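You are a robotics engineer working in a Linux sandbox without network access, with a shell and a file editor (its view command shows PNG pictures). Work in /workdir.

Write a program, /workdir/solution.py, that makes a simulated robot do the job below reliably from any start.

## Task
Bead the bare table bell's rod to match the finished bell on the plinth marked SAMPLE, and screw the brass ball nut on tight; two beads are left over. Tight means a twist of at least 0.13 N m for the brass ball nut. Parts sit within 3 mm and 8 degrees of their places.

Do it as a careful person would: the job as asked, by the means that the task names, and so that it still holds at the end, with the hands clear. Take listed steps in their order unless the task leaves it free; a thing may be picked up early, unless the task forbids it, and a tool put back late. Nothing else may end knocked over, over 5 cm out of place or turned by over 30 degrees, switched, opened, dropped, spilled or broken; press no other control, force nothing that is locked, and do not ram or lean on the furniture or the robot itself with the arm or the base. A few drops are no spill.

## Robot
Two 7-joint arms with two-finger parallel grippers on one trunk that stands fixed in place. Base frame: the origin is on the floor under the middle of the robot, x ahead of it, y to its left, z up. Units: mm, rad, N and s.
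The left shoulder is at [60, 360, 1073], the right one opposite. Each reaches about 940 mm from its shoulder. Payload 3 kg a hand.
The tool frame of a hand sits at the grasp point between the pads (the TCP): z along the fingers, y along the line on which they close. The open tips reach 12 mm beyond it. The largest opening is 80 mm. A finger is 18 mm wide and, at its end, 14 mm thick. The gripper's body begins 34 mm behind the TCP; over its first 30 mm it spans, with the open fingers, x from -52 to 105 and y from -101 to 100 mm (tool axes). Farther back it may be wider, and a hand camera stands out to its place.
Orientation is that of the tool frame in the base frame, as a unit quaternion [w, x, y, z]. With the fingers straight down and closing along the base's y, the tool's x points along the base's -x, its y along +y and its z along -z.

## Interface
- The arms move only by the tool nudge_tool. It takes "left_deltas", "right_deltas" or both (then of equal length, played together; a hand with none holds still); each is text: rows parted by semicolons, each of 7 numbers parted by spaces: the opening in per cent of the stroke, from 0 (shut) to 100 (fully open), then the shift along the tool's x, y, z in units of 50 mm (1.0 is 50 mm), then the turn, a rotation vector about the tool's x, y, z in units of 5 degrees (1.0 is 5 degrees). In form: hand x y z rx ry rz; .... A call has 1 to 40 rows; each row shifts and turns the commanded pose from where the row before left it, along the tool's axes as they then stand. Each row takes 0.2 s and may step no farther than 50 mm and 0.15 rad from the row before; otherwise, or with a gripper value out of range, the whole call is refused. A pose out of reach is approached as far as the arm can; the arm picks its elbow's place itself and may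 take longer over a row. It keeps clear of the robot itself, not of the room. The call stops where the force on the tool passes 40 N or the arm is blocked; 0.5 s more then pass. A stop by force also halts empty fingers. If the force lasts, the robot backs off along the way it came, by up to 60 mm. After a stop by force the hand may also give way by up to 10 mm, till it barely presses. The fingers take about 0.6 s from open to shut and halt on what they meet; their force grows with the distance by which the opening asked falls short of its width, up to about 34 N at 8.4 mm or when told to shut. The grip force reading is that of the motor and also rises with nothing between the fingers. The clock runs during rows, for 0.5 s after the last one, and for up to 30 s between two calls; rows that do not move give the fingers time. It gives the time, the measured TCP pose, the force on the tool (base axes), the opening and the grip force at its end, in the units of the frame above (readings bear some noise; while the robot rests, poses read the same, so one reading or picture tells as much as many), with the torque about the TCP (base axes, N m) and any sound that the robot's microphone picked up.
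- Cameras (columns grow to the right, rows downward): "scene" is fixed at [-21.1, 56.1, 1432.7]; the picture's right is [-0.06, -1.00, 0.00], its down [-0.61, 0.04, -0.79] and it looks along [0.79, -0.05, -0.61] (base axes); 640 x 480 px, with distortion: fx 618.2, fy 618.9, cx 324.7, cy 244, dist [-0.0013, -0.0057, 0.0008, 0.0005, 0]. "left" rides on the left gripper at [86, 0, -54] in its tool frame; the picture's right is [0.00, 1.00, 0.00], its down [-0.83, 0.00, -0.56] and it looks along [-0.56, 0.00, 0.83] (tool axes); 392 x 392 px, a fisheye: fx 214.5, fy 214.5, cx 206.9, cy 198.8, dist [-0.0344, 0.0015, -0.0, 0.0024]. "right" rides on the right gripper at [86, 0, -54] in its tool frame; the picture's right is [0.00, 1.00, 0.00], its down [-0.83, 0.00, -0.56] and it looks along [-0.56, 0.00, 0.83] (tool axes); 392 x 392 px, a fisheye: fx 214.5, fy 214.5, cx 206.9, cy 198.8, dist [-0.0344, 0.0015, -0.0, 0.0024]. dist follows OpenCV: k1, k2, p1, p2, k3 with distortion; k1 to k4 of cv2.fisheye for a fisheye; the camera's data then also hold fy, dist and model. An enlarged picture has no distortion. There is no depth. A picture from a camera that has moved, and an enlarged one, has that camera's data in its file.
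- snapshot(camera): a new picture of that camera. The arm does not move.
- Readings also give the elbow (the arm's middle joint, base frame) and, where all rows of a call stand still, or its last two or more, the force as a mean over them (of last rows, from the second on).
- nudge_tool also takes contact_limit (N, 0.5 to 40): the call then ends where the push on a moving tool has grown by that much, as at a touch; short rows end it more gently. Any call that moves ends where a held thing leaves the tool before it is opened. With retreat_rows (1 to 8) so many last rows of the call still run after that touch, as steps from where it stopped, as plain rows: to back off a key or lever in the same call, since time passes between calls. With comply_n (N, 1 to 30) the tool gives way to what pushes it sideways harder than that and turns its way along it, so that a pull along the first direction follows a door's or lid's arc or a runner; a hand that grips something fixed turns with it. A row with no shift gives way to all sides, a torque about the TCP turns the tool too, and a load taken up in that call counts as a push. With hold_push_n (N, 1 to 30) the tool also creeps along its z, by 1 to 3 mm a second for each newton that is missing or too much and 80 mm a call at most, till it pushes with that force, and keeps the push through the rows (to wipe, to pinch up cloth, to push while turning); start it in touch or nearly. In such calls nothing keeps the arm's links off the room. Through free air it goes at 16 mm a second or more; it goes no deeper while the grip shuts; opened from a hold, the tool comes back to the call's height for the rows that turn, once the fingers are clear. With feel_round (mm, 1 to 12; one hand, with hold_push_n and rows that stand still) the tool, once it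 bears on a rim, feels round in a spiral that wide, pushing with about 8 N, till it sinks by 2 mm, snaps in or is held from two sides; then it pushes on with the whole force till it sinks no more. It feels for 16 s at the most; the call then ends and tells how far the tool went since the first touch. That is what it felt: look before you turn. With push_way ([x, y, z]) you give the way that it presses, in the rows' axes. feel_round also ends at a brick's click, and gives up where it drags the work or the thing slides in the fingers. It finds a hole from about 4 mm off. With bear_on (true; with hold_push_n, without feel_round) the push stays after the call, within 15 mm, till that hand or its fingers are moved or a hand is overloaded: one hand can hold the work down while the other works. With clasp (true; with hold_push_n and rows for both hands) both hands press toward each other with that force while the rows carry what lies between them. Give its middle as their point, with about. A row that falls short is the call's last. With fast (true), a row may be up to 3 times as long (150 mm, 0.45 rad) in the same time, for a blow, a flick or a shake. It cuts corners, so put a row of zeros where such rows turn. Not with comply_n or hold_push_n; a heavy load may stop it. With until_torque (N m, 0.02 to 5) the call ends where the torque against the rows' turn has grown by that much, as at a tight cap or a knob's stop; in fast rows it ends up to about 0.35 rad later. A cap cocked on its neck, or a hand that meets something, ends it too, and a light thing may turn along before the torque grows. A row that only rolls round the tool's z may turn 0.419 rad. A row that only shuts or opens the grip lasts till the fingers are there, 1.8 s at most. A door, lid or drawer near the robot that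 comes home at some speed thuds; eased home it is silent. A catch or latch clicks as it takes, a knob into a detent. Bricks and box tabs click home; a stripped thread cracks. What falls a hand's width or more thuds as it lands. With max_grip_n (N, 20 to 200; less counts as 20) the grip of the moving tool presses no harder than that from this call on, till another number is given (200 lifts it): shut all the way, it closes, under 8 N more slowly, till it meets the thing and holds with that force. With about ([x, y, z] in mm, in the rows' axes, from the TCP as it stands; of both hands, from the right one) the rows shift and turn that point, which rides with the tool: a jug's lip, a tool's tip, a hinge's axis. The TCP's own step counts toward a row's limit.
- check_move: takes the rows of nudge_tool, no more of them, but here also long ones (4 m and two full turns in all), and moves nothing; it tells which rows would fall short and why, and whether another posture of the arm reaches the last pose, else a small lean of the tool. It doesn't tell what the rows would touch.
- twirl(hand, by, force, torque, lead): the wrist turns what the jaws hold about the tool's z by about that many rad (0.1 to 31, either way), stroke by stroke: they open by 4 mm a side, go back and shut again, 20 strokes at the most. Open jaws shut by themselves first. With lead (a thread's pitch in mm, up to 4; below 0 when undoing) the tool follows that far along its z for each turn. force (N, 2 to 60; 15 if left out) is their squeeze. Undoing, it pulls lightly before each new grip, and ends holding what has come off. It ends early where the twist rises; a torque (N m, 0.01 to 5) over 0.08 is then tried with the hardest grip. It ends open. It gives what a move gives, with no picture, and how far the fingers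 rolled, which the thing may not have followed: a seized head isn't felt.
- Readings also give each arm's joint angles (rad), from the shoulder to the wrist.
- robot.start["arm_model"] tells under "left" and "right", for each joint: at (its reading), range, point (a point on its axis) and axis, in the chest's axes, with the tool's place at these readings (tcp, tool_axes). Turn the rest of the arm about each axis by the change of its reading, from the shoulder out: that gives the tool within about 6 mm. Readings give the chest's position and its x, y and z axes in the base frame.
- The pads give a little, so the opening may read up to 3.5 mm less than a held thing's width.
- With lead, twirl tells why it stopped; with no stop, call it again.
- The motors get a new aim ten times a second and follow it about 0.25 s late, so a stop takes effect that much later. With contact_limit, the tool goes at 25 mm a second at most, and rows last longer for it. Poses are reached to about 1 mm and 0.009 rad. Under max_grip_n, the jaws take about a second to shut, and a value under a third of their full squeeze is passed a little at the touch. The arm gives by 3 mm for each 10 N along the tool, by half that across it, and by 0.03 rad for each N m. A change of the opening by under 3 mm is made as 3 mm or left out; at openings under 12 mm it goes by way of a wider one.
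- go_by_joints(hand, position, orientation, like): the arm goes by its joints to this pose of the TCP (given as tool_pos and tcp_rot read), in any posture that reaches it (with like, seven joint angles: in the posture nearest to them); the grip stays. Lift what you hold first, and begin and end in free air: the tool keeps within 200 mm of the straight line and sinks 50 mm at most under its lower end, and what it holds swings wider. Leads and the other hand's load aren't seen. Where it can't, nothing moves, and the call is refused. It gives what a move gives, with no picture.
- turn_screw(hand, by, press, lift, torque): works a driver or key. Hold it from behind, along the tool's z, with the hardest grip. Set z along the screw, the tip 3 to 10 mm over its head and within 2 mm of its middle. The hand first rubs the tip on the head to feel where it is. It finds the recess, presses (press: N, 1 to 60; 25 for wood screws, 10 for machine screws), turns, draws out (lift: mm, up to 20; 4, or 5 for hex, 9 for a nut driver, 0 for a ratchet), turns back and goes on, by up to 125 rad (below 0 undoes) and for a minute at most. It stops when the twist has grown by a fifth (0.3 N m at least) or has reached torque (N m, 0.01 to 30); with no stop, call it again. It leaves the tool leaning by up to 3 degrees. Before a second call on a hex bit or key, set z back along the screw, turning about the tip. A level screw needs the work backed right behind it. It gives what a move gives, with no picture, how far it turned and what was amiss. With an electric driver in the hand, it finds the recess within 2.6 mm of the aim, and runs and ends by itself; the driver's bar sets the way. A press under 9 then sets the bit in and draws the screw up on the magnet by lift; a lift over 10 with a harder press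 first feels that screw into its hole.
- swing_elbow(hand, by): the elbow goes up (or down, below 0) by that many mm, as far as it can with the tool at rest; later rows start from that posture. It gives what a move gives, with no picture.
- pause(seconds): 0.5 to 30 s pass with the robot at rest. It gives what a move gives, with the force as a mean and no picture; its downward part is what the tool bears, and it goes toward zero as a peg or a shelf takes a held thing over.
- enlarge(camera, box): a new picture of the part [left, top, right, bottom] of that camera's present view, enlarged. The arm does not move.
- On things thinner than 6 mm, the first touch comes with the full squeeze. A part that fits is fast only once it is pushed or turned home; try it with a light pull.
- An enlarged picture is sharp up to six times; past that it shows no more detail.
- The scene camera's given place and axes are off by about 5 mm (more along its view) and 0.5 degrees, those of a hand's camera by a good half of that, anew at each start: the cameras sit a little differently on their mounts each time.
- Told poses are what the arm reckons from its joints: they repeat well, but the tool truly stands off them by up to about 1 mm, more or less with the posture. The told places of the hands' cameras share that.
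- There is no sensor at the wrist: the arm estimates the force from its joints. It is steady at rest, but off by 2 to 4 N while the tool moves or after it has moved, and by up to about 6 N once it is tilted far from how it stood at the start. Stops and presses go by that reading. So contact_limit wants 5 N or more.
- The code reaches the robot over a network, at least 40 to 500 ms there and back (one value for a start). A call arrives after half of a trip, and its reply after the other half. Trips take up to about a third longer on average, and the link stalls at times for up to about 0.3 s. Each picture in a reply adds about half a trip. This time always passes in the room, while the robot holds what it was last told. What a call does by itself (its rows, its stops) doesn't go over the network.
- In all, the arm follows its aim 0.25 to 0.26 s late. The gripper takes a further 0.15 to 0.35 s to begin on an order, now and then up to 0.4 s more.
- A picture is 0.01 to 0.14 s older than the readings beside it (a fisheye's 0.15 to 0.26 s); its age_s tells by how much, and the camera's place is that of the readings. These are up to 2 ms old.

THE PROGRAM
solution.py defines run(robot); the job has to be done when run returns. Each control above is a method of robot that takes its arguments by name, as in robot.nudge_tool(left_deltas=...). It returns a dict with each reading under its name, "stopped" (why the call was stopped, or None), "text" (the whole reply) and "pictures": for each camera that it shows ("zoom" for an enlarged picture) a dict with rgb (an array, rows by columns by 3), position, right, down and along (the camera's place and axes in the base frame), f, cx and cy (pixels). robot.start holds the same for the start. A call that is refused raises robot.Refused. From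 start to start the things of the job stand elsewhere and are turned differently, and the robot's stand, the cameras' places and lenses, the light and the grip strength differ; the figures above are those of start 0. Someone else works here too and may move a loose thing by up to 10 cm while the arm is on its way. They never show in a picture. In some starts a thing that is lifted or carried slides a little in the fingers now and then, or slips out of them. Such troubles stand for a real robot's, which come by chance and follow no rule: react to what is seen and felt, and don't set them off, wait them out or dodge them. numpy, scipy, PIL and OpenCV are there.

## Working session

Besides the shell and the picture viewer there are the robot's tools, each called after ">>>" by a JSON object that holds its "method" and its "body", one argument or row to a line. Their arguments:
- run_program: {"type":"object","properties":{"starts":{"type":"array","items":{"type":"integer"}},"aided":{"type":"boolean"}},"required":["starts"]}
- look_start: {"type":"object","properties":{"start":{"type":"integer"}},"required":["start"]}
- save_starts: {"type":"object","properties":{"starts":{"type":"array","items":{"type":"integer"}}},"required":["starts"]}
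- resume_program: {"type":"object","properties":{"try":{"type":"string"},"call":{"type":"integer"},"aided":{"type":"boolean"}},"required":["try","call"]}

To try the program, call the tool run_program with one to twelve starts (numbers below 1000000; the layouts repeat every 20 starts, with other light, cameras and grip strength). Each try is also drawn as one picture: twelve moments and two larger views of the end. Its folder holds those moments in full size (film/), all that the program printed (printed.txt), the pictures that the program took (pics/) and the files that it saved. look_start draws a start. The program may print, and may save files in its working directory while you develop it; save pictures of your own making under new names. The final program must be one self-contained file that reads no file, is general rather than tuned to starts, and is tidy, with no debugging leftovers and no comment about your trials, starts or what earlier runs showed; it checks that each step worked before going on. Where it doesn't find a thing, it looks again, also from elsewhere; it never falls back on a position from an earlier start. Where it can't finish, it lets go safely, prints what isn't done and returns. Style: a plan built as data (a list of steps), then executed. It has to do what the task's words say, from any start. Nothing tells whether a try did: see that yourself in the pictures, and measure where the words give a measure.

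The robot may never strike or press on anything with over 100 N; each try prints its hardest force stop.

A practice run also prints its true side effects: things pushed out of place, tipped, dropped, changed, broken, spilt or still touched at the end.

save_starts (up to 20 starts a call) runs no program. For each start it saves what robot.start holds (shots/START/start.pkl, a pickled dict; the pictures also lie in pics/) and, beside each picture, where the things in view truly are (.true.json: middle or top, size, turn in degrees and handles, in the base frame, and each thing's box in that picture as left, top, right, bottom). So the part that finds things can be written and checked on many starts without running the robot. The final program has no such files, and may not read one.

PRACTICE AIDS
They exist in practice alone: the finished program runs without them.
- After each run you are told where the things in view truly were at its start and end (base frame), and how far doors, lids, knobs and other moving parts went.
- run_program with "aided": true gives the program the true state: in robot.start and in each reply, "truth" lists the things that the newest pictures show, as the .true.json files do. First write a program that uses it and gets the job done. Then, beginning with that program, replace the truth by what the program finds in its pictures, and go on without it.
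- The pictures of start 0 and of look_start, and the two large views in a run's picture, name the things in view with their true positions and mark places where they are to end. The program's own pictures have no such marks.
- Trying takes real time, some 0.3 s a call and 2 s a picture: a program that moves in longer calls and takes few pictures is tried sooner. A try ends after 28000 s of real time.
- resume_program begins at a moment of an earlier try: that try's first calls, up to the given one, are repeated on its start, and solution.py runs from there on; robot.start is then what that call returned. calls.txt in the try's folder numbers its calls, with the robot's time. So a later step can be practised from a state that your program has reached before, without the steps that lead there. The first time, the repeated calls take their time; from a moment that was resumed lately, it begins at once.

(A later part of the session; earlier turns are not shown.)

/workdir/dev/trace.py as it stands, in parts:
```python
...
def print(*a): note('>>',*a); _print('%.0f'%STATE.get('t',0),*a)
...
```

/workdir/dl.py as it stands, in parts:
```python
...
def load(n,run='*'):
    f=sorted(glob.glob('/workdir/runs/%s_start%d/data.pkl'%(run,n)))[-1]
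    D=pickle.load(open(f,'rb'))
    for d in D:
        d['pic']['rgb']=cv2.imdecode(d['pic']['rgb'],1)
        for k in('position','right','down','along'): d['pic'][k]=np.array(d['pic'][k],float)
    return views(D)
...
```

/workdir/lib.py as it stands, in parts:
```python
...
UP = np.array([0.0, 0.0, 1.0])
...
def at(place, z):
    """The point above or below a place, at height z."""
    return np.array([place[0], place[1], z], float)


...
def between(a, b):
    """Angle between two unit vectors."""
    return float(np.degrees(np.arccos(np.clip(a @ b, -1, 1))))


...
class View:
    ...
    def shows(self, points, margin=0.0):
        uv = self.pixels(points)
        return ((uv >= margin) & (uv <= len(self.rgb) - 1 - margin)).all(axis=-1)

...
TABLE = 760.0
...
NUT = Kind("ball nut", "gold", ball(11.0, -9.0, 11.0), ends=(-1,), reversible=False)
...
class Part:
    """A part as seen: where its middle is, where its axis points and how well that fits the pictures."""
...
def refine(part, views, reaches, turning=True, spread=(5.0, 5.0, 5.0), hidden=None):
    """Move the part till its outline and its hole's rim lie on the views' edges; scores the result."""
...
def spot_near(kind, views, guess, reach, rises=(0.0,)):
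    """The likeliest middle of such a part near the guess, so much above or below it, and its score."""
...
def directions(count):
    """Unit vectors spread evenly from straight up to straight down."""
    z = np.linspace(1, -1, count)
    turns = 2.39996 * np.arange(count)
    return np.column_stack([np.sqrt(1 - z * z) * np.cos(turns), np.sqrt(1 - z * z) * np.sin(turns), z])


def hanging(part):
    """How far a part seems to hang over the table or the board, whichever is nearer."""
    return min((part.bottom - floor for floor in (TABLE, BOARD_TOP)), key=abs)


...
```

>>> {"method": "run_program", "body": {
  "starts": [70,75,76,77],
  "aided": true
}}

```text
start 70: the program ran to its end; ended at 1939 s after 1285 calls; force stops 0; side effects: none; picture: runs/034_start70/film.png
truly, at the start (base frame, mm): bare table bell middle [587.0, -114.0, 835.0], turned -87.0 degrees; brass collar middle [489.0, -127.0, 765.0], turned -163.0 degrees; large red bead middle [669.0, 199.0, 771.0], turned -86.0 degrees; white disc bead middle [533.0, 188.0, 765.0], turned -180.0 degrees; teal faceted bead middle [629.0, 45.0, 778.0], turned -90.0 degrees; white disc bead middle [674.0, 1.0, 765.0], turned 166.0 degrees; small yellow bead middle [472.0, 77.0, 767.0], turned -134.0 degrees; brass ball nut middle [668.0, -63.0, 770.0], turned 78.0 degrees; finished sample bell middle [574.0, -223.0, 868.0], turned -100.0 degrees; sample plinth middle [574.0, -223.0, 773.0], turned -100.0 degrees; purple faceted bead middle [575.0, 99.0, 778.0], turned -90.0 degrees; green bead board middle [575.0, 45.0, 764.0], turned -90.0 degrees; trinket dish middle [755.0, -145.0, 772.0], turned -90.0 degrees; gift tag middle [780.0, -262.0, 760.0], turned 0.0 degrees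; small blue bead middle [521.0, -9.0, 775.0], turned -90.0 degrees; kitchen scale tare button middle [744.0, 75.0, 779.0], slid to -0.0 (shut 0.0, open 2.0)
truly, at the end (base frame, mm): bare table bell middle [587.0, -114.0, 835.0], turned -87.0 degrees; brass collar middle [489.0, -127.0, 765.0], turned -163.0 degrees; large red bead middle [533.0, 55.0, 779.0], turned 26.0 degrees; white disc bead middle [534.0, 188.0, 765.0], turned -178.0 degrees; teal faceted bead middle [628.0, 44.0, 778.0], turned -91.0 degrees; white disc bead middle [673.0, 12.0, 765.0], turned 158.0 degrees; small yellow bead middle [469.0, 79.0, 767.0], turned -134.0 degrees; brass ball nut middle [522.0, 107.0, 779.0], turned -141.0 degrees; purple faceted bead middle [575.0, 99.0, 778.0], turned -90.0 degrees; green bead board middle [575.0, 45.0, 764.0], turned -90.0 degrees; small blue bead middle [521.0, -9.0, 775.0], turned -90.0 degrees; kitchen scale tare button middle [744.0, 75.0, 779.0], slid to -0.0 (shut 0.0, open 2.0); trinket dish middle [755.0, -25.0, 772.0], turned -90.0 degrees; finished sample bell middle [574.0, -223.0, 868.0], turned -100.0 degrees; kitchen scale middle [830.0, 130.0, 769.0], turned -90.0 degrees; sample plinth middle [574.0, -223.0, 773.0], turned -100.0 degrees
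truly, parts that move: kitchen scale tare button slides from 0 (shut) to 2 (open) mm: -0 at the start, -0 to -0 on the way, -0 at the end
230 GOT red bead [([535.0, 55.0, 779.0], 0)]
393 GOT red bead [([534.0, 55.0, 779.0], 0)]
517 GOT red bead [([533.0, 55.0, 779.0], 0)]
574 GOT white disc [([533.0, 188.0, 765.0], 0), ([674.0, 1.0, 765.0], 0)]
627 GOT white disc [([534.0, 187.0, 765.0], 0), ([673.0, 1.0, 765.0], 0)]
679 GOT white disc [([533.0, 187.0, 765.0], 0), ([673.0, 1.0, 765.0], 0)]
735 GOT teal bead [([629.0, 45.0, 778.0], 0)]
821 GOT teal bead [([628.0, 44.0, 778.0], 0)]
901 GOT teal bead [([628.0, 44.0, 778.0], 0)]
961 GOT yellow bead [([472.0, 78.0, 768.0], 0)]
1139 GOT yellow bead [([471.0, 78.0, 768.0], 0)]
1294 GOT yellow bead [([470.0, 78.0, 768.0], 0)]
1355 GOT ball nut [([668.0, -64.0, 770.0], 0)]
1758 GOT ball nut [([516.0, 103.0, 779.0], 81)]
1924 GOT ball nut [([517.0, 104.0, 779.0], 81)]

start 75: the program ran to its end; ended at 2472 s after 1766 calls; force stops 0; side effects: none; picture: runs/034_start75/film.png
truly, at the start (base frame, mm): bare table bell middle [449.0, -152.0, 835.0], turned -17.0 degrees; brass collar middle [473.0, 132.0, 765.0], turned -94.0 degrees; large red bead middle [573.0, 29.0, 771.0], turned 38.0 degrees; white disc bead middle [529.0, 199.0, 765.0], turned 24.0 degrees; teal faceted bead middle [529.0, -5.0, 778.0], turned -90.0 degrees; white disc bead middle [529.0, -79.0, 773.0], turned -172.0 degrees; small yellow bead middle [359.0, 18.0, 767.0], turned -76.0 degrees; brass ball nut middle [519.0, 132.0, 770.0], turned -14.0 degrees; finished sample bell middle [430.0, -296.0, 868.0], turned -75.0 degrees; kitchen scale tare button middle [644.0, 25.0, 779.0], slid to -0.0 (shut 0.0, open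 2.0); purple faceted bead middle [475.0, 49.0, 778.0], turned -90.0 degrees; kitchen scale middle [730.0, 80.0, 769.0], turned -90.0 degrees; green bead board middle [475.0, -5.0, 764.0], turned -90.0 degrees; sample plinth middle [430.0, -296.0, 773.0], turned -75.0 degrees; gift tag middle [680.0, -312.0, 760.0], turned 0.0 degrees; trinket dish middle [655.0, -75.0, 772.0], turned -90.0 degrees
truly, at the end (base frame, mm): bare table bell middle [449.0, -152.0, 835.0], turned -17.0 degrees; brass collar middle [473.0, 132.0, 765.0], turned -94.0 degrees; large red bead middle [578.0, 35.0, 771.0], turned 23.0 degrees; white disc bead middle [532.0, 198.0, 765.0], turned 26.0 degrees; teal faceted bead middle [528.0, -4.0, 778.0], turned -90.0 degrees; white disc bead middle [593.0, -77.0, 765.0], turned -148.0 degrees; small yellow bead middle [361.0, 18.0, 767.0], turned -76.0 degrees; brass ball nut middle [426.0, 16.0, 778.0], turned 107.0 degrees; purple faceted bead middle [475.0, 49.0, 778.0], turned -90.0 degrees; small blue bead middle [421.0, -59.0, 775.0], turned -90.0 degrees; green bead board middle [475.0, -5.0, 764.0], turned -90.0 degrees; kitchen scale tare button middle [644.0, 25.0, 779.0], slid to -0.0 (shut 0.0, open 2.0); trinket dish middle [655.0, -75.0, 772.0], turned -90.0 degrees; finished sample bell middle [430.0, -296.0, 868.0], turned -75.0 degrees; sample plinth middle [430.0, -296.0, 773.0], turned -75.0 degrees; kitchen scale middle [730.0, 80.0, 769.0], turned -90.0 degrees
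truly, parts that move: kitchen scale tare button slides from 0 (shut) to 2 (open) mm: -0 at the start, -0 to -0 on the way, -0 at the end; ink pad lid turns from 0 (shut) to 180 (open) degrees: 180 at the start, 180 to 180 on the way, 180 at the end; cleaner start key slides from 0 (shut) to 2 (open) mm: -0 at the start, -0 to -0 on the way, -0 at the end; cleaner lid turns from 0 (shut) to 105 (open) degrees: -0 at the start, -0 to -0 on the way, -0 at the end
94 GOT red bead [([573.0, 28.0, 771.0], 0)]
223 GOT red bead [([571.0, 73.0, 771.0], 180)]
363 GOT red bead [([578.0, 35.0, 771.0], 0)]
417 GOT white disc [([529.0, 199.0, 765.0], 0), ([529.0, -79.0, 773.0], 0)]
476 GOT white disc [([529.0, 199.0, 765.0], 0), ([593.0, -77.0, 765.0], 0)]
526 GOT white disc [([530.0, 199.0, 765.0], 0), ([593.0, -77.0, 765.0], 0)]
582 GOT teal bead [([529.0, -5.0, 778.0], 0)]
700 GOT teal bead [([528.0, -5.0, 778.0], 0)]
771 GOT teal bead [([528.0, -5.0, 778.0], 0)]
846 GOT yellow bead [([360.0, 18.0, 768.0], 0)]
955 GOT yellow bead [([359.0, 19.0, 768.0], 0)]
1116 GOT yellow bead [([360.0, 18.0, 768.0], 0)]
1180 GOT ball nut [([518.0, 132.0, 770.0], 1)]
1517 fetch ball nut: the ball nut is no longer where it was
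1686 fetch ball nut: the ball nut is no longer where it was
2312 GOT ball nut [([425.0, 15.0, 778.0], 0)]
2458 GOT ball nut [([426.0, 15.0, 778.0], 1)]

start 76: the program ran to its end; ended at 3153 s after 2358 calls; force stops 0; side effects: none; picture: runs/034_start76/film.png
truly, at the start (base frame, mm): bare table bell middle [598.0, -79.0, 835.0], turned -94.0 degrees; brass collar middle [655.0, 292.0, 765.0], turned 152.0 degrees; large red bead middle [543.0, 253.0, 771.0], turned 10.0 degrees; white disc bead middle [549.0, 200.0, 765.0], turned 30.0 degrees; teal faceted bead middle [705.0, 125.0, 778.0], turned 104.0 degrees; white disc bead middle [699.0, 70.0, 773.0], turned -5.0 degrees; small yellow bead middle [516.0, 109.0, 767.0], turned -175.0 degrees; brass ball nut middle [519.0, 54.0, 770.0], turned -179.0 degrees; finished sample bell middle [676.0, -190.0, 868.0], turned -95.0 degrees; purple faceted bead middle [625.0, 149.0, 778.0], turned -90.0 degrees; green bead board middle [625.0, 95.0, 764.0], turned -90.0 degrees; small blue bead middle [571.0, 41.0, 775.0], turned -90.0 degrees; sample plinth middle [676.0, -190.0, 773.0], turned -95.0 degrees; kitchen scale tare button middle [794.0, 125.0, 779.0], slid to -0.0 (shut 0.0, open 2.0); trinket dish middle [805.0, -95.0, 772.0], turned -90.0 degrees; gift tag middle [830.0, -212.0, 760.0], turned 0.0 degrees
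truly, at the end (base frame, mm): bare table bell middle [598.0, -79.0, 835.0], turned -94.0 degrees; brass collar middle [655.0, 292.0, 765.0], turned 152.0 degrees; large red bead middle [586.0, 105.0, 779.0], turned 131.0 degrees; white disc bead middle [550.0, 200.0, 765.0], turned 30.0 degrees; teal faceted bead middle [626.0, 54.0, 778.0], turned -39.0 degrees; white disc bead middle [700.0, 70.0, 773.0], turned -5.0 degrees; small yellow bead middle [183.0, 94.0, 55.0], turned -16.0 degrees; brass ball nut middle [584.0, 156.0, 778.0], turned -9.0 degrees; purple faceted bead middle [625.0, 149.0, 778.0], turned -90.0 degrees; green bead board middle [625.0, 95.0, 764.0], turned -90.0 degrees; small blue bead middle [571.0, 41.0, 775.0], turned -90.0 degrees; kitchen scale tare button middle [794.0, 125.0, 779.0], slid to -0.0 (shut 0.0, open 2.0); trinket dish middle [805.0, 25.0, 772.0], turned -90.0 degrees; kitchen scale middle [880.0, 180.0, 769.0], turned -90.0 degrees; finished sample bell middle [676.0, -190.0, 868.0], turned -95.0 degrees; trinket dish middle [805.0, -95.0, 772.0], turned -90.0 degrees
truly, parts that move: kitchen scale tare button slides from 0 (shut) to 2 (open) mm: -0 at the start, -0 to -0 on the way, -0 at the end
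193 GOT red bead [([584.0, 105.0, 779.0], 0)]
269 GOT red bead [([584.0, 105.0, 779.0], 0)]
312 GOT red bead [([584.0, 106.0, 779.0], 0)]
361 GOT white disc [([549.0, 200.0, 765.0], 0), ([699.0, 70.0, 773.0], 0)]
409 GOT white disc [([550.0, 200.0, 765.0], 0), ([700.0, 70.0, 773.0], 0)]
532 GOT white disc [([550.0, 201.0, 765.0], 0), ([700.0, 70.0, 773.0], 0)]
676 GOT teal bead [([625.0, 54.0, 778.0], 0)]
789 GOT teal bead [([625.0, 53.0, 778.0], 0)]
858 GOT teal bead [([626.0, 54.0, 778.0], 0)]
912 GOT yellow bead [([516.0, 109.0, 768.0], 0)]
1136 GOT yellow bead [([518.0, 108.0, 768.0], 0)]
1474 fetch yellow bead: no yellow bead is in sight
1763 fetch yellow bead: no yellow bead is in sight
2051 fetch yellow bead: no yellow bead is in sight
2112 GOT ball nut [([519.0, 54.0, 770.0], 0)]
2208 GOT ball nut [([520.0, 54.0, 770.0], 1)]
3088 fetch ball nut: the ball nut will not stand up
3139 GOT ball nut [([585.0, 156.0, 778.0], 0)]

start 77: the program ran to its end; ended at 1921 s after 1177 calls; force stops 0; side effects: none; picture: runs/034_start77/film.png
truly, at the start (base frame, mm): bare table bell middle [644.0, -157.0, 835.0], turned -28.0 degrees; brass collar middle [576.0, 67.0, 765.0], turned -176.0 degrees; large red bead middle [729.0, 148.0, 771.0], turned -76.0 degrees; white disc bead middle [632.0, 70.0, 773.0], turned -62.0 degrees; teal faceted bead middle [718.0, 3.0, 778.0], turned 16.0 degrees; white disc bead middle [693.0, -71.0, 773.0], turned 30.0 degrees; small yellow bead middle [621.0, -5.0, 775.0], turned -90.0 degrees; brass ball nut middle [741.0, -159.0, 770.0], turned -21.0 degrees; finished sample bell middle [640.0, -287.0, 868.0], turned -58.0 degrees; sample plinth middle [640.0, -287.0, 773.0], turned -58.0 degrees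; purple faceted bead middle [675.0, 49.0, 778.0], turned -90.0 degrees; small blue bead middle [621.0, -59.0, 775.0], turned -90.0 degrees; green bead board middle [675.0, -5.0, 764.0], turned -90.0 degrees
truly, at the end (base frame, mm): bare table bell middle [644.0, -157.0, 835.0], turned -28.0 degrees; brass collar middle [576.0, 67.0, 765.0], turned -176.0 degrees; large red bead middle [671.0, -26.0, 779.0], turned 135.0 degrees; white disc bead middle [632.0, 70.0, 773.0], turned -63.0 degrees; teal faceted bead middle [717.0, 2.0, 778.0], turned 15.0 degrees; white disc bead middle [695.0, -71.0, 773.0], turned 29.0 degrees; small yellow bead middle [620.0, -6.0, 775.0], turned -92.0 degrees; brass ball nut middle [736.0, -36.0, 778.0], turned 114.0 degrees; green bead board middle [675.0, -5.0, 764.0], turned -90.0 degrees; purple faceted bead middle [675.0, 49.0, 778.0], turned -90.0 degrees; small blue bead middle [621.0, -59.0, 775.0], turned -90.0 degrees; kitchen scale tare button middle [844.0, 25.0, 779.0], slid to -0.0 (shut 0.0, open 2.0); trinket dish middle [855.0, -75.0, 772.0], turned -90.0 degrees; trinket dish middle [855.0, -195.0, 772.0], turned -90.0 degrees; finished sample bell middle [640.0, -287.0, 868.0], turned -58.0 degrees; kitchen scale middle [930.0, 80.0, 769.0], turned -90.0 degrees
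truly, parts that move: kitchen scale tare button slides from 0 (shut) to 2 (open) mm: -0 at the start, -0 to -0 on the way, -0 at the end
256 GOT red bead [([674.0, -25.0, 779.0], 0)]
375 GOT red bead [([673.0, -25.0, 779.0], 0)]
471 GOT red bead [([672.0, -25.0, 779.0], 0)]
532 GOT white disc [([632.0, 70.0, 773.0], 0), ([693.0, -71.0, 773.0], 0)]
592 GOT white disc [([632.0, 70.0, 773.0], 0), ([694.0, -71.0, 773.0], 0)]
734 GOT white disc [([632.0, 70.0, 773.0], 0), ([694.0, -71.0, 773.0], 0)]
801 GOT teal bead [([718.0, 3.0, 778.0], 0)]
899 GOT teal bead [([718.0, 2.0, 778.0], 0)]
985 GOT teal bead [([717.0, 3.0, 778.0], 0)]
1049 GOT yellow bead [([621.0, -5.0, 776.0], 0)]
1204 GOT yellow bead [([621.0, -6.0, 776.0], 0)]
1358 GOT yellow bead [([620.0, -6.0, 776.0], 0)]
1424 GOT ball nut [([741.0, -158.0, 770.0], 1)]
1626 fetch ball nut: the ball nut is no longer where it was
1758 fetch ball nut: the ball nut is no longer where it was
1897 fetch ball nut: there is no way to set the part down
```

```bash
cd /workdir && cat > t_nl.py <<'EOF'
import sys,re,pickle,glob
run,st=sys.argv[1],sys.argv[2]
d=sorted(glob.glob('runs/%s*_start%s'%(run,st)))[-1]
D=pickle.load(open(d+'/data.pkl','rb'))
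on=False
for l in open(d+'/log.txt'):
    if 'DROPPED ball' in l: on=True
    if not on: continue
    if not re.search(r'look_at ball nut.*e0\.[6-9]|>>|first_in|pick ball nut|STOP|DROPPED',l): continue
    if 'refine <pick' in l and 'e0.[5-9]' : 
        if not re.search(r'e0\.[0-6]',l): continue
    i=int(l.split('#')[1].split()[0])-1
    T=[(t['centre'],t['tilt']) for t in D[i]['truth'] or [] if t['name']=='brass ball nut'] if 'fit' in l or 'refine' in l else ''
    print(re.sub(' +',' ',l.strip()).replace('ball nut','').replace('first_in_reach ','')[:125],T)
EOF
python3 t_nl.py 034 70; echo; python3 t_nl.py 034 77
```

```text
1363.7 #267 DROPPED  [668.86 -64.64 974.58] 
1381.7 #273 fit <look_at  c[ 489.99 -127.08 765.65] a[ 0.13 -0.08 -0.99] lean9 e0.64 h0.15 [([695.0, 50.0, 770.0], 147)]
1424.1 #285 fit <look_at  c[ 489.81 -127.13 765.56] a[-0. 0. 1.] lean0 e0.68 h0.00 [([695.0, 50.0, 770.0], 147)]
1502.8 #305 fit <look_at  c[696.01 50.04 770.04] a[ 0.17 -0.56 -0.81] lean36 e0.88 h0.22 [([695.0, 50.0, 770.0], 147)]
1529.8 #308 fit <look_at  c[695.96 50.09 770.21] a[ 0.19 -0.54 -0.82] lean35 e0.85 h0.17 [([695.0, 50.0, 770.0], 147)]
1529.8 #308 <pick [-19.41, right, P([695.96 50.09 774. ] y-20 t0), 32.00] (2.1s) 
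1556.1 #311 in_fingers <pick  c[ 0.78 -0.29 3.95] a[-0.36 -0.45 0.82] lean35 e0.92 h0.23 
1574.3 #314 <stand_up P([585.47 5.12 783.85] y-40 t-20) 
1613.5 #320 fit <look_at  c[586.09 4.37 778.88] a[ 0.23 -0.7 -0.67] lean48 e0.84 h0.24 [([585.0, 4.0, 778.0], 134)]
1629.7 #323 fit <look_at  c[586.2 4.33 778.63] a[ 0.23 -0.7 -0.67] lean48 e0.83 h0.15 [([585.0, 4.0, 778.0], 134)]
1629.7 #323 <pick [-14.81, right, P([586.41 3.68 782.88] y108 t-10), 31.90] (2.0s) 
1655.3 #326 in_fingers <pick  c[-0.11 -0.16 3.78] a[0.84 0. 0.54] lean58 e0.96 h0.00 
1674.7 #329 <stand_up P([515.11 106.54 784.43] y120 t42) 
1712.4 #335 fit <look_at  c[516.78 103.48 779.24] a[ 0.48 -0.85 0.19] lean79 e0.87 h0.00 [([516.0, 103.0, 779.0], 81)]
1728.8 #338 fit <look_at  c[516.96 103.45 778.54] a[ 0. -0. 1.] lean0 e0.82 h0.00 [([516.0, 103.0, 779.0], 81)]
1728.8 #338 <pick [13.89, right, P([516.96 103.45 781.5 ] y195 t0), 31.90] (2.3s) 
1755.4 #341 in_fingers <pick  c[-0.04 -0.17 2.61] a[ 0. -0. -1.] lean0 e0.89 h0.00 
1758.0 #341 >> GOT  [([516.0, 103.0, 779.0], 81)] 
1766.5 #341 DROPPED  [517.44 103.55 975.02] 
1782.5 #347 fit <look_at  c[ 489.98 -127.17 765.19] a[ 0.16 -0.08 -0.98] lean11 e0.68 h0.15 [([517.0, 104.0, 779.0], 81)]
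1799.4 #353 fit <look_at  c[ 490.09 -127.21 765.38] a[ 0.13 -0.09 -0.99] lean9 e0.67 h0.15 [([517.0, 104.0, 779.0], 81)]
1882.5 #373 fit <look_at  c[517.49 104.33 778.84] a[ 0.46 -0.86 0.23] lean77 e0.87 h0.00 [([517.0, 104.0, 779.0], 81)]
1899.5 #376 fit <look_at  c[517.56 104.26 778.55] a[ 0. -0. 1.] lean0 e0.81 h0.00 [([517.0, 104.0, 779.0], 81)]
1899.5 #376 <pick [13.89, right, P([517.56 104.26 781.5 ] y195 t0), 31.90] (1.7s) 
1920.9 #379 in_fingers <pick  c[ 0.53 -0.23 2.58] a[-0.01 -0. -1. ] lean1 e0.84 h0.00 
1923.5 #379 >> GOT  [([517.0, 104.0, 779.0], 81)] 

1432.8 #257 DROPPED  [ 740.62 -157.91 974.86] 
1451.3 #263 fit <look_at  c[575.77 66.67 764.94] a[0. 0. 1.] lean0 e0.64 h0.00 [([758.0, -130.0, 770.0], 180)]
1472.1 #269 fit <look_at  c[ 757.78 -129.71 770.05] a[-0. -0.01 -1. ] lean1 e0.82 h0.25 [([758.0, -130.0, 770.0], 180)]
1491.1 #272 fit <look_at  c[ 757.72 -129.69 770.13] a[-0. -0.02 -1. ] lean1 e0.85 h0.23 [([758.0, -130.0, 770.0], 180)]
1491.1 #272 <pick [-24.48, right, P([ 757.72 -129.69 774. ] y-27 t0), 31.90] (1.6s) 
1519.1 #275 in_fingers <pick  c[-0.58 -0.07 3.52] a[-0.01 -0.02 1. ] lean1 e0.95 h0.20 
1539.2 #278 <stand_up P([735.83 -37.13 783.85] y131 t-20) (1.6s) 
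1576.6 #284 fit <look_at  c[735.19 -36.81 778.24] a[-0.17 0.24 -0.96] lean17 e0.83 h0.26 [([735.0, -36.0, 778.0], 160)]
1595.1 #287 fit <look_at  c[735.13 -36.94 778.19] a[-0.2 0.23 -0.95] lean18 e0.85 h0.24 [([735.0, -36.0, 778.0], 160)]
1595.1 #287 <pick [-19.48, right, P([733.98 -35.57 783.85] y-50 t-20), 31.90] (3.0s) 
1626.2 #289 refine <pick  c[732.74 -33.66 778.94] a[-0.2 0.23 -0.95] lean18 e0.58 h0.00 [([735.0, -36.0, 778.0], 160)]
1626.2 #289 >> fetch : the  is no longer where it was 
1696.0 #309 fit <look_at  c[575.65 66.51 765.47] a[0. 0. 1.] lean0 e0.63 h0.00 [([735.0, -36.0, 778.0], 160)]
1716.6 #315 fit <look_at  c[735.26 -37.03 778.4 ] a[-0.13 0.31 -0.94] lean20 e0.85 h0.26 [([735.0, -36.0, 778.0], 160)]
1735.5 #318 fit <look_at  c[735.2 -37.1 778.12] a[-0.21 0.26 -0.94] lean19 e0.85 h0.23 [([735.0, -36.0, 778.0], 160)]
1735.5 #318 <pick [-18.55, right, P([734.06 -35.73 783.85] y-50 t-20), 31.90] (1.7s) 
1758.3 #320 refine <pick  c[732.92 -34.2 778.95] a[-0.21 0.26 -0.94] lean19 e0.53 h0.00 [([735.0, -36.0, 778.0], 160)]
1758.3 #320 >> fetch : the  is no longer where it was 
1830.2 #340 fit <look_at  c[735.28 -37.19 778.2 ] a[-0.17 0.24 -0.96] lean17 e0.88 h0.27 [([735.0, -36.0, 778.0], 160)]
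1849.0 #343 fit <look_at  c[735.12 -37.21 778. ] a[-0.2 0.24 -0.95] lean18 e0.85 h0.23 [([735.0, -36.0, 778.0], 160)]
1849.0 #343 <pick [-18.94, right, P([733.96 -35.84 783.85] y-50 t-20), 31.90] 
1863.5 #344 refine <pick  c[733.8 -35.79 778.93] a[-0.2 0.24 -0.95] lean18 e0.65 h0.00 [([735.0, -36.0, 778.0], 160)]
1873.5 #345 refine <pick  c[733.25 -34.55 778.93] a[-0.2 0.24 -0.95] lean18 e0.57 h0.00 [([735.0, -36.0, 778.0], 160)]
1873.5 #345 refine <pick  c[735.11 -37.21 778.12] a[-0.2 0.24 -0.95] lean18 e0.64 h0.00 [([735.0, -36.0, 778.0], 160)]
1877.1 #346 in_fingers <pick  c[ 0.76 -0.29 5.95] a[ 0.62 -0. 0.79] lean38 e0.73 h0.00 
1896.9 #349 >> fetch : there is no way to set the part down 
```

```bash
cd /workdir && python3 t_nl.py 034 75 | grep -v 'e0.6[0-9] h'| cut -c1-150; echo; python3 t_nl.py 034 76 | grep -v 'e0.6[0-9] h' | cut -c1-150
```

```text
1187.0 #267 DROPPED  [520.73 131.99 974.79] 
1288.9 #299 fit <look_at  c[515.45 165.66 769.93] a[ 0.04 0.01 -1. ] lean2 e0.87 h0.22 [([513.0, 165.0, 770.0], 180)]
1315.2 #302 fit <look_at  c[515.36 165.7 770.38] a[ 0.06 0.01 -1. ] lean3 e0.73 h0.21 [([513.0, 165.0, 770.0], 180)]
1315.2 #302 <pick [-24.23, right, P([515.36 165.7 773.98] y19 t0), 31.90] (3.1s) 
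1341.7 #305 in_fingers <pick  c[-0.11 -0.07 3.84] a[-0.06 -0. 1. ] lean3 e0.93 h0.20 
1359.1 #308 <stand_up P([478.08 -44.53 783.85] y202 t-20) 
1389.8 #314 fit <look_at  c[477.69 -46.05 778.2 ] a[-0.34 -0.02 -0.94] lean20 e0.86 h0.24 [([475.0, -46.0, 778.0], 160)]
1405.1 #317 <pick [-21.86, right, P([477.54 -46.17 781.96] y119 t0), 32.00] (2.1s) 
1428.5 #320 in_fingers <pick  c[-0.25 -0.1 2.13] a[-0.15 0.31 0.94] lean20 e0.97 h0.23 
1446.5 #323 <stand_up P([435.97 5.58 783.85] y-31 t-20) (1.6s) 
1476.9 #329 fit <look_at  c[442.83 1.64 777.83] a[ 0.25 0.18 -0.95] lean18 e0.88 h0.17 [([441.0, 1.0, 778.0], 160)]
1492.3 #332 <pick [-19.62, left, P([444.16 2.64 783.85] y-145 t-20), 31.90] (3.3s) 
1517.3 #333 >> fetch : the  is no longer where it was 
1648.3 #371 fit <look_at  c[442.73 1.58 778.6 ] a[ 0.23 0.17 -0.96] lean17 e0.86 h0.16 [([441.0, 1.0, 778.0], 160)]
1664.4 #374 <pick [-19.63, left, P([444.16 2.66 783.85] y-143 t-20), 31.90] (2.8s) 
1686.1 #375 >> fetch : the  is no longer where it was 
1795.9 #401 fit <look_at  c[442.55 1.31 778. ] a[ 0.26 0.16 -0.95] lean18 e0.87 h0.15 [([441.0, 1.0, 778.0], 160)]
1813.5 #404 <pick [-19.45, right, P([444.13 2.19 783.85] y210 t-20), 31.90] (2.3s) 
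1845.5 #407 in_fingers <pick  c[-1.18 0.05 5.22] a[ 0.62 -0. 0.79] lean38 e0.91 h0.00 
1862.0 #410 <stand_up P([425.34 17.49 784.35] y121 t45) 
1898.1 #416 fit <look_at  c[441.48 0.21 778.83] a[-0.1 0.18 -0.98] lean12 e0.85 h0.25 [([439.0, 0.0, 778.0], 166)]
1913.1 #419 fit <look_at  c[441.6 0.12 778.66] a[-0.11 0.2 -0.97] lean13 e0.71 h0.23 [([439.0, 0.0, 778.0], 166)]
1913.1 #419 <pick [-22.18, right, P([439.03 4.81 784.35] y119 t45), 31.90] (2.7s) 
1937.5 #421 refine <pick  c[441.6 0.12 776.11] a[-0.11 0.2 -0.97] lean13 e0.26 h-0.40 [([439.0, 1.0, 778.0], 173)]
1940.3 #422 in_fingers <pick  c[-1.68 -0.41 9.29] a[-0.85 0. 0.53] lean58 e0.32 h-0.37 
1958.9 #425 <stand_up P([432.92 -2.15 787.61] y-32 t-20) 
1989.7 #431 fit <look_at  c[448.2 -14.16 778.75] a[-0.21 0.22 -0.95] lean18 e0.86 h0.25 [([446.0, -14.0, 778.0], 160)]
2004.9 #434 <pick [-19.40, right, P([446.91 -12.92 783.85] y-46 t-20), 31.90] (2.9s) 
2032.2 #437 in_fingers <pick  c[ 0.27 -0.08 3.89] a[0.62 0. 0.78] lean38 e0.93 h0.00 
2048.8 #440 <stand_up P([425.18 17.49 784.35] y121 t45) 
2082.9 #446 fit <look_at  c[424.81 7.6 778.61] a[ 0.39 -0.79 -0.48] lean62 e0.85 h0.14 [([423.0, 6.0, 778.0], 120)]
2105.4 #449 <pick [-6.23, right, P([425.22 6.52 783.42] y116 t-15), 31.90] (2.4s) 
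2132.1 #452 in_fingers <pick  c[ 0.36 -0.02 5.13] a[ 0.98 -0. 0.22] lean77 e0.95 h0.00 
2150.2 #455 <stand_up P([439.06 4.23 784.08] y-1 t23) 
2181.4 #461 fit <look_at  c[437.72 1.83 778.75] a[-0.99 -0.04 0.15] lean82 e0.85 h0.00 [([435.0, 1.0, 779.0], 81)]
2197.1 #464 <pick [7.33, right, P([435.91 1.59 783.85] y8 t-20), 31.90] (2.8s) 
2219.9 #467 in_fingers <pick  c[ 1.7 -0.14 5.05] a[ 0.88 -0. -0.47] lean62 e0.88 h0.00 
2236.9 #470 <stand_up P([424.2 19.03 784.35] y121 t45) 
2271.5 #476 fit <look_at  c[426.45 15.84 776.68] a[ 0. -0. 1.] lean0 e0.85 h0.00 [([424.0, 15.0, 778.0], 0)]
2286.9 #479 <pick [13.89, right, P([426.35 15.81 781.5 ] y196 t0), 31.90] (1.7s) 
2306.2 #481 refine <pick  c[426.34 15.82 777.57] a[0. 0. 1.] lean0 e0.53 h0.00 [([424.0, 15.0, 778.0], 0)]
2309.1 #482 in_fingers <pick  c[-0.61 -0.08 3.81] a[ 0. -0. -1.] lean1 e0.83 h0.00 
2311.5 #482 >> GOT  [([425.0, 15.0, 778.0], 0)] 
2319.5 #482 DROPPED  [426.55 16.47 975.08] 
2413.8 #514 fit <look_at  c[427.21 16.72 776.33] a[ 0. -0. 1.] lean0 e0.87 h0.00 [([425.0, 16.0, 778.0], 0)]
2429.9 #517 <pick [13.89, right, P([427.17 16.78 781.5 ] y196 t0), 31.90] (2.3s) 
2452.3 #519 refine <pick  c[427.16 16.79 777.57] a[0. 0. 1.] lean0 e0.49 h0.00 [([425.0, 16.0, 778.0], 0)]
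2455.1 #520 in_fingers <pick  c[ 0.38 -0.07 3.85] a[-0. 0. -1.] lean1 e0.85 h0.00 
2457.6 #520 >> GOT  [([426.0, 15.0, 778.0], 1)] 

2120.1 #502 DROPPED  [519.85 54.36 975.16] 
2166.4 #516 fit <look_at  c[519.61 54.4 768.37] a[0. 0. 1.] lean0 e0.87 h0.00 [([520.0, 54.0, 770.0], 0)]
2181.4 #519 fit <look_at  c[519.59 54.37 768.57] a[ 0. -0. 1.] lean0 e0.83 h0.00 [([520.0, 54.0, 770.0], 0)]
2181.4 #519 <pick [13.87, right, P([519.59 54.37 773.5 ] y-10 t0), 31.90] (2.9s) 
2205.6 #522 in_fingers <pick  c[-0.03 -0.08 4.46] a[ 0. 0. -1.] lean1 e0.97 h0.00 
2208.1 #522 >> GOT  [([520.0, 54.0, 770.0], 1)] 
2215.9 #522 DROPPED  [518.78 53.44 975.26] 
2320.9 #549 fit <look_at  c[654.97 291.56 765.21] a[-0. -0. 1.] lean0 e0.72 h0.00 [([511.0, 9.0, 771.0], 108)]
2432.4 #581 fit <look_at  c[511.06 8.11 770.29] a[ 0.17 0.94 -0.29] lean73 e0.84 h0.06 [([511.0, 9.0, 771.0], 108)]
2447.8 #584 fit <look_at  c[511.03 8.08 770.6 ] a[ 0.17 0.94 -0.3 ] lean72 e0.85 h0.07 [([511.0, 9.0, 771.0], 108)]
2447.8 #584 <pick [-8.72, right, P([510.97 7.74 776.18] y80 t25), 31.90] (3.5s) 
2470.5 #587 in_fingers <pick  c[-1.98 0.01 4.04] a[-0.99 -0. -0.13] lean83 e0.89 h0.23 
2488.4 #590 <stand_up P([657.24 95.58 783.43] y202 t-3) 
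2614.1 #619 fit <look_at  c[655.11 291.75 765.49] a[ 0.18 -0.16 -0.97] lean14 e0.70 h0.12 [([633.0, 81.0, 778.0], 147)]
2645.6 #625 fit <look_at  c[632.74 81.39 778.58] a[ 0.43 0.34 -0.84] lean33 e0.76 h0.26 [([633.0, 81.0, 778.0], 147)]
2660.5 #628 fit <look_at  c[632.8 81.33 778.79] a[ 0.44 0.33 -0.84] lean33 e0.79 h0.26 [([633.0, 81.0, 778.0], 147)]
2660.5 #628 <pick [-19.92, right, P([632.8 81.33 781.98] y98 t0), 32.00] (2.7s) 
2684.8 #631 in_fingers <pick  c[-0.29 -0.09 2.68] a[-0.27 -0.47 0.84] lean33 e0.76 h0.22 
2702.3 #634 <stand_up P([653.36 94.38 783.85] y22 t-20) 
2732.9 #640 fit <look_at  c[657.33 98.75 778.61] a[ 0.47 -0.39 -0.79] lean38 e0.79 h0.20 [([658.0, 98.0, 778.0], 134)]
2746.5 #643 fit <look_at  c[657.32 98.71 778.66] a[ 0.52 -0.51 -0.69] lean46 e0.80 h0.18 [([658.0, 98.0, 778.0], 134)]
2746.5 #643 <pick [-9.50, right, P([658.59 97.48 783.85] y136 t-20), 31.90] (3.2s) 
2770.6 #646 in_fingers <pick  c[ 0.38 -0.05 5.12] a[0.91 0. 0.41] lean66 e0.94 h0.00 
2787.1 #649 <stand_up P([563.59 157.46 784.48] y121 t34) 
2821.6 #655 fit <look_at  c[583.89 153.97 779.03] a[ 0.03 -0.76 -0.65] lean50 e0.77 h0.09 [([584.0, 153.0, 778.0], 121)]
2835.6 #658 fit <look_at  c[583.87 154.03 778.77] a[-0.01 -0.87 -0.5 ] lean60 e0.81 h0.13 [([584.0, 153.0, 778.0], 121)]
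2835.6 #658 <pick [-13.42, right, P([583.86 153.35 782.88] y90 t-10), 27.90] (2.2s) 
2861.5 #661 in_fingers <pick  c[ 0.56 -0.05 3.72] a[0.94 0. 0.34] lean70 e0.78 h0.00 
2879.4 #664 <stand_up P([653.1 93.81 784.39] y202 t30) 
2928.3 #673 fit <look_at  c[677.11 104.23 778.52] a[-0.35 -0.08 -0.93] lean21 e0.82 h0.10 [([676.0, 104.0, 778.0], 147)]
2928.3 #673 <pick [-19.52, right, P([675.37 103.86 783.85] y12 t-20), 27.90] (2.9s) 
2956.1 #676 in_fingers <pick  c[ 0.52 -0.15 5.94] a[0.66 0. 0.75] lean42 e0.81 h0.00 
2972.2 #679 <stand_up P([561.22 146.9 784.35] y150 t45) 
3011.6 #685 fit <look_at  c[562.76 142.61 779.03] a[ 0.74 -0.64 0.2 ] lean78 e0.84 h0.00 [([564.0, 142.0, 779.0], 81)]
3025.9 #688 fit <look_at  c[562.84 142.64 778.79] a[ 0.79 -0.58 0.2 ] lean79 e0.83 h0.02 [([564.0, 142.0, 779.0], 81)]
3025.9 #688 <pick [8.24, right, P([564.28 141.6 783.85] y144 t-20), 31.90] (2.8s) 
3050.4 #691 in_fingers <pick  c[-0.34 -0.01 5.89] a[ 0.86 -0.01 -0.52] lean59 e0.85 h0.00 
3066.7 #694 <stand_up P([581.32 154.78 784.35] y179 t45) (2.9s) 
3088.0 #694 >> fetch : the  will not stand up 
3102.4 #700 fit <look_at  c[584.85 156.74 777.32] a[ 0. -0. 1.] lean0 e0.81 h0.00 [([585.0, 156.0, 778.0], 0)]
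3116.7 #703 fit <look_at  c[584.91 156.73 776.7 ] a[ 0. -0. 1.] lean0 e0.82 h0.00 [([585.0, 156.0, 778.0], 0)]
3116.7 #703 <pick [13.89, right, P([584.91 156.73 781.5 ] y195 t0), 31.90] (2.5s) 
3136.4 #706 in_fingers <pick  c[-0.62 0.09 4.65] a[ 0. -0. -1.] lean0 e0.89 h0.00 
3138.7 #706 >> GOT  [([585.0, 156.0, 778.0], 0)] 
```

```bash
cd /workdir && cat > t_nut2.py <<'EOF'
import sys,os
os.environ['OMP_NUM_THREADS']='1';os.environ['OPENBLAS_NUM_THREADS']='1'
from dl import *
from lib import *
from multiprocessing import Pool
cv2.setNumThreads(1)
np.set_printoptions(precision=2,suppress=True,linewidth=160)
def ev(vs,c):
    c2,sc=spot_near(NUT,vs[:3],at(c,TABLE+9),18.,np.arange(0,25,3.))
    axes=[a for a in directions(80) if between(a,UP)>55]
    seeds=sorted((refine(Part(NUT,c2,ax),vs,(2.,1.2)) for ax in axes),key=lambda p:p.score)[-5:]
    s=refine(Part(NUT,c2),vs,(2,1.5,1,.8,.8),False)
    R=max((refine(x,vs,(1.5,1,.8,.8)) for x in seeds),key=lambda p:p.score-(between(p.axis,UP)<55))
    return 'd%+.3f h%+.1f L%3.0f'%(R.score-s.score,hanging(s),between(R.axis,UP))
def one(a):
    run,st=a; D=load(st,run); out=[]
    i=0
    while i<len(D)-5:
        if not all(d['tag']=='look_at' for d in D[i:i+6]): i+=1; continue
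        g=D[i:i+6]; vs=[d['v'] for d in g[::2]]
        T=[t for t in g[0]['truth'] or [] if t['name']=='brass ball nut']
        ob=[]
        if all(d['tag']=='look_at' for d in D[i+6:i+9]) and len(D)>=i+9 and abs(D[i+7]['v'].f/D[i+6]['v'].f-1)<.2: ob=[d['v'] for d in D[i+6:i+9]]
        i+=6+len(ob)
        if not T or T[0]['tilt']>110: continue
        c=np.array(T[0]['centre'],float)
        if not all(v.shows(c,110) for v in vs): continue
        out.append('%3d %d #%d top %s'%(T[0]['tilt'],st,i,ev(vs,c))+(' | all %s | obl %s'%(ev(vs+ob,c),ev(ob,c)) if ob else ''))
    return out
if __name__=='__main__':
    J=[('034',s) for s in(70,75,76,77)]+[('033',41),('031',41)]+[('032',s) for s in(60,64,67,69)]
    print('\n'.join(sorted(sum(Pool().map(one,J,1),[]))))
EOF
python3 t_nut2.py
```

```text
  0 41 #178 top d-0.003 h-0.5 L 59
  0 41 #276 top d-0.006 h-0.8 L 58
  0 41 #30 top d+0.002 h-0.5 L 55
  0 60 #123 top d+0.018 h-0.8 L119
  0 60 #158 top d+0.008 h-0.8 L 62
  0 60 #187 top d+0.013 h-0.9 L119
  0 60 #21 top d-0.003 h-0.7 L 59
  0 60 #56 top d-0.001 h-0.7 L 58
  0 60 #91 top d+0.017 h-0.5 L119
  0 64 #128 top d+0.002 h-0.1 L 57
  0 64 #175 top d+0.001 h-0.1 L 57
  0 64 #207 top d+0.010 h-0.6 L 55
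  0 64 #236 top d+0.011 h-0.4 L 54
  0 64 #269 top d-0.005 h-0.2 L 55
  0 64 #33 top d+0.010 h-0.9 L 56
  0 67 #24 top d+0.015 h-0.2 L 55
  0 67 #36 top d-0.002 h-0.8 L 63
  0 69 #21 top d+0.005 h-0.2 L 59
  0 69 #62 top d+0.000 h-0.4 L 58
  0 70 #188 top d+0.013 h-0.9 L 58
  0 70 #200 top d+0.015 h-0.9 L 62
  0 70 #229 top d+0.012 h-1.0 L 61
  0 70 #264 top d-0.000 h-0.9 L 56
  0 75 #179 top d+0.010 h-0.7 L 55
  0 75 #223 top d+0.007 h-1.2 L 56
  0 75 #249 top d+0.002 h-1.5 L 58
  0 75 #264 top d+0.011 h-1.0 L 56
  0 75 #479 top d+0.002 h-0.3 L 58 | all d-0.009 h-0.3 L 64 | obl d+0.036 h-0.4 L 56
  0 75 #517 top d-0.002 h-0.7 L 63 | all d-0.024 h-0.3 L 61 | obl d-0.013 h-0.2 L 66
  0 76 #194 top d-0.002 h-0.6 L 57
  0 76 #253 top d+0.004 h-0.6 L 55
  0 76 #279 top d-0.002 h-0.4 L 57
  0 76 #335 top d-0.004 h-0.7 L 62
  0 76 #355 top d-0.003 h-0.5 L 57
  0 76 #411 top d-0.004 h-0.7 L 57
  0 76 #431 top d+0.002 h-0.8 L 63
  0 76 #487 top d-0.019 h-0.6 L 59
  0 76 #499 top d-0.009 h-0.9 L 59
  0 76 #519 top d+0.006 h-0.6 L 56 | all d-0.035 h-0.4 L 65 | obl d+0.022 h-0.5 L 72
  0 76 #703 top d+0.032 h+0.3 L 61 | all d+0.014 h-0.3 L 57 | obl d+0.015 h-0.5 L 56
  0 77 #184 top d-0.003 h-0.6 L 62
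  0 77 #196 top d+0.004 h-1.2 L 55
  0 77 #225 top d+0.006 h-0.7 L 59
  0 77 #231 top d+0.013 h-0.7 L 59
  0 77 #254 top d+0.007 h-0.9 L 58
 42 41 #154 top d+0.020 h+1.6 L 57
 68 41 #201 top d+0.041 h+1.0 L 64
 68 41 #24 top d+0.043 h+1.1 L 65
 69 41 #207 top d+0.051 h+1.6 L 65
 69 41 #213 top d+0.040 h+1.7 L 65
 69 41 #219 top d+0.041 h+1.2 L 64
 69 41 #225 top d+0.048 h+1.6 L 65
 69 41 #38 top d+0.043 h+1.2 L 66
 69 41 #50 top d+0.055 h+0.9 L 67
 81 41 #132 top d+0.051 h+1.5 L 80
 81 41 #221 top d+0.049 h+1.4 L 70
 81 41 #259 top d+0.077 h+1.2 L 80
 81 41 #91 top d+0.045 h+1.0 L 80
 81 64 #116 top d+0.074 h+1.9 L 78
 81 67 #124 top d+0.045 h+2.0 L 66
 81 67 #165 top d+0.062 h+2.2 L 79
 81 69 #177 top d+0.045 h+2.3 L 78
 81 69 #205 top d+0.038 h+2.0 L 66
 81 69 #265 top d+0.047 h+1.5 L 79
 81 70 #338 top d+0.061 h+2.2 L 79 | all d+0.017 h+1.5 L 79 | obl d-0.011 h+1.3 L 56
 81 70 #376 top d+0.050 h+1.8 L 76 | all d+0.013 h+1.6 L 79 | obl d-0.005 h+1.4 L 79
 81 75 #464 top d+0.044 h+1.7 L 82 | all d+0.054 h+1.6 L 81 | obl d+0.116 h+1.4 L 85
 81 76 #688 top d+0.040 h+2.0 L 78 | all d+0.033 h+1.8 L 79 | obl d+0.077 h+1.7 L 88
 85 67 #89 top d+0.056 h+1.8 L 83
 94 69 #109 top d+0.090 h+2.5 L115
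108 76 #584 top d+0.140 h+1.2 L107 | all d+0.164 h+1.6 L107 | obl d+0.189 h+1.6 L107
```

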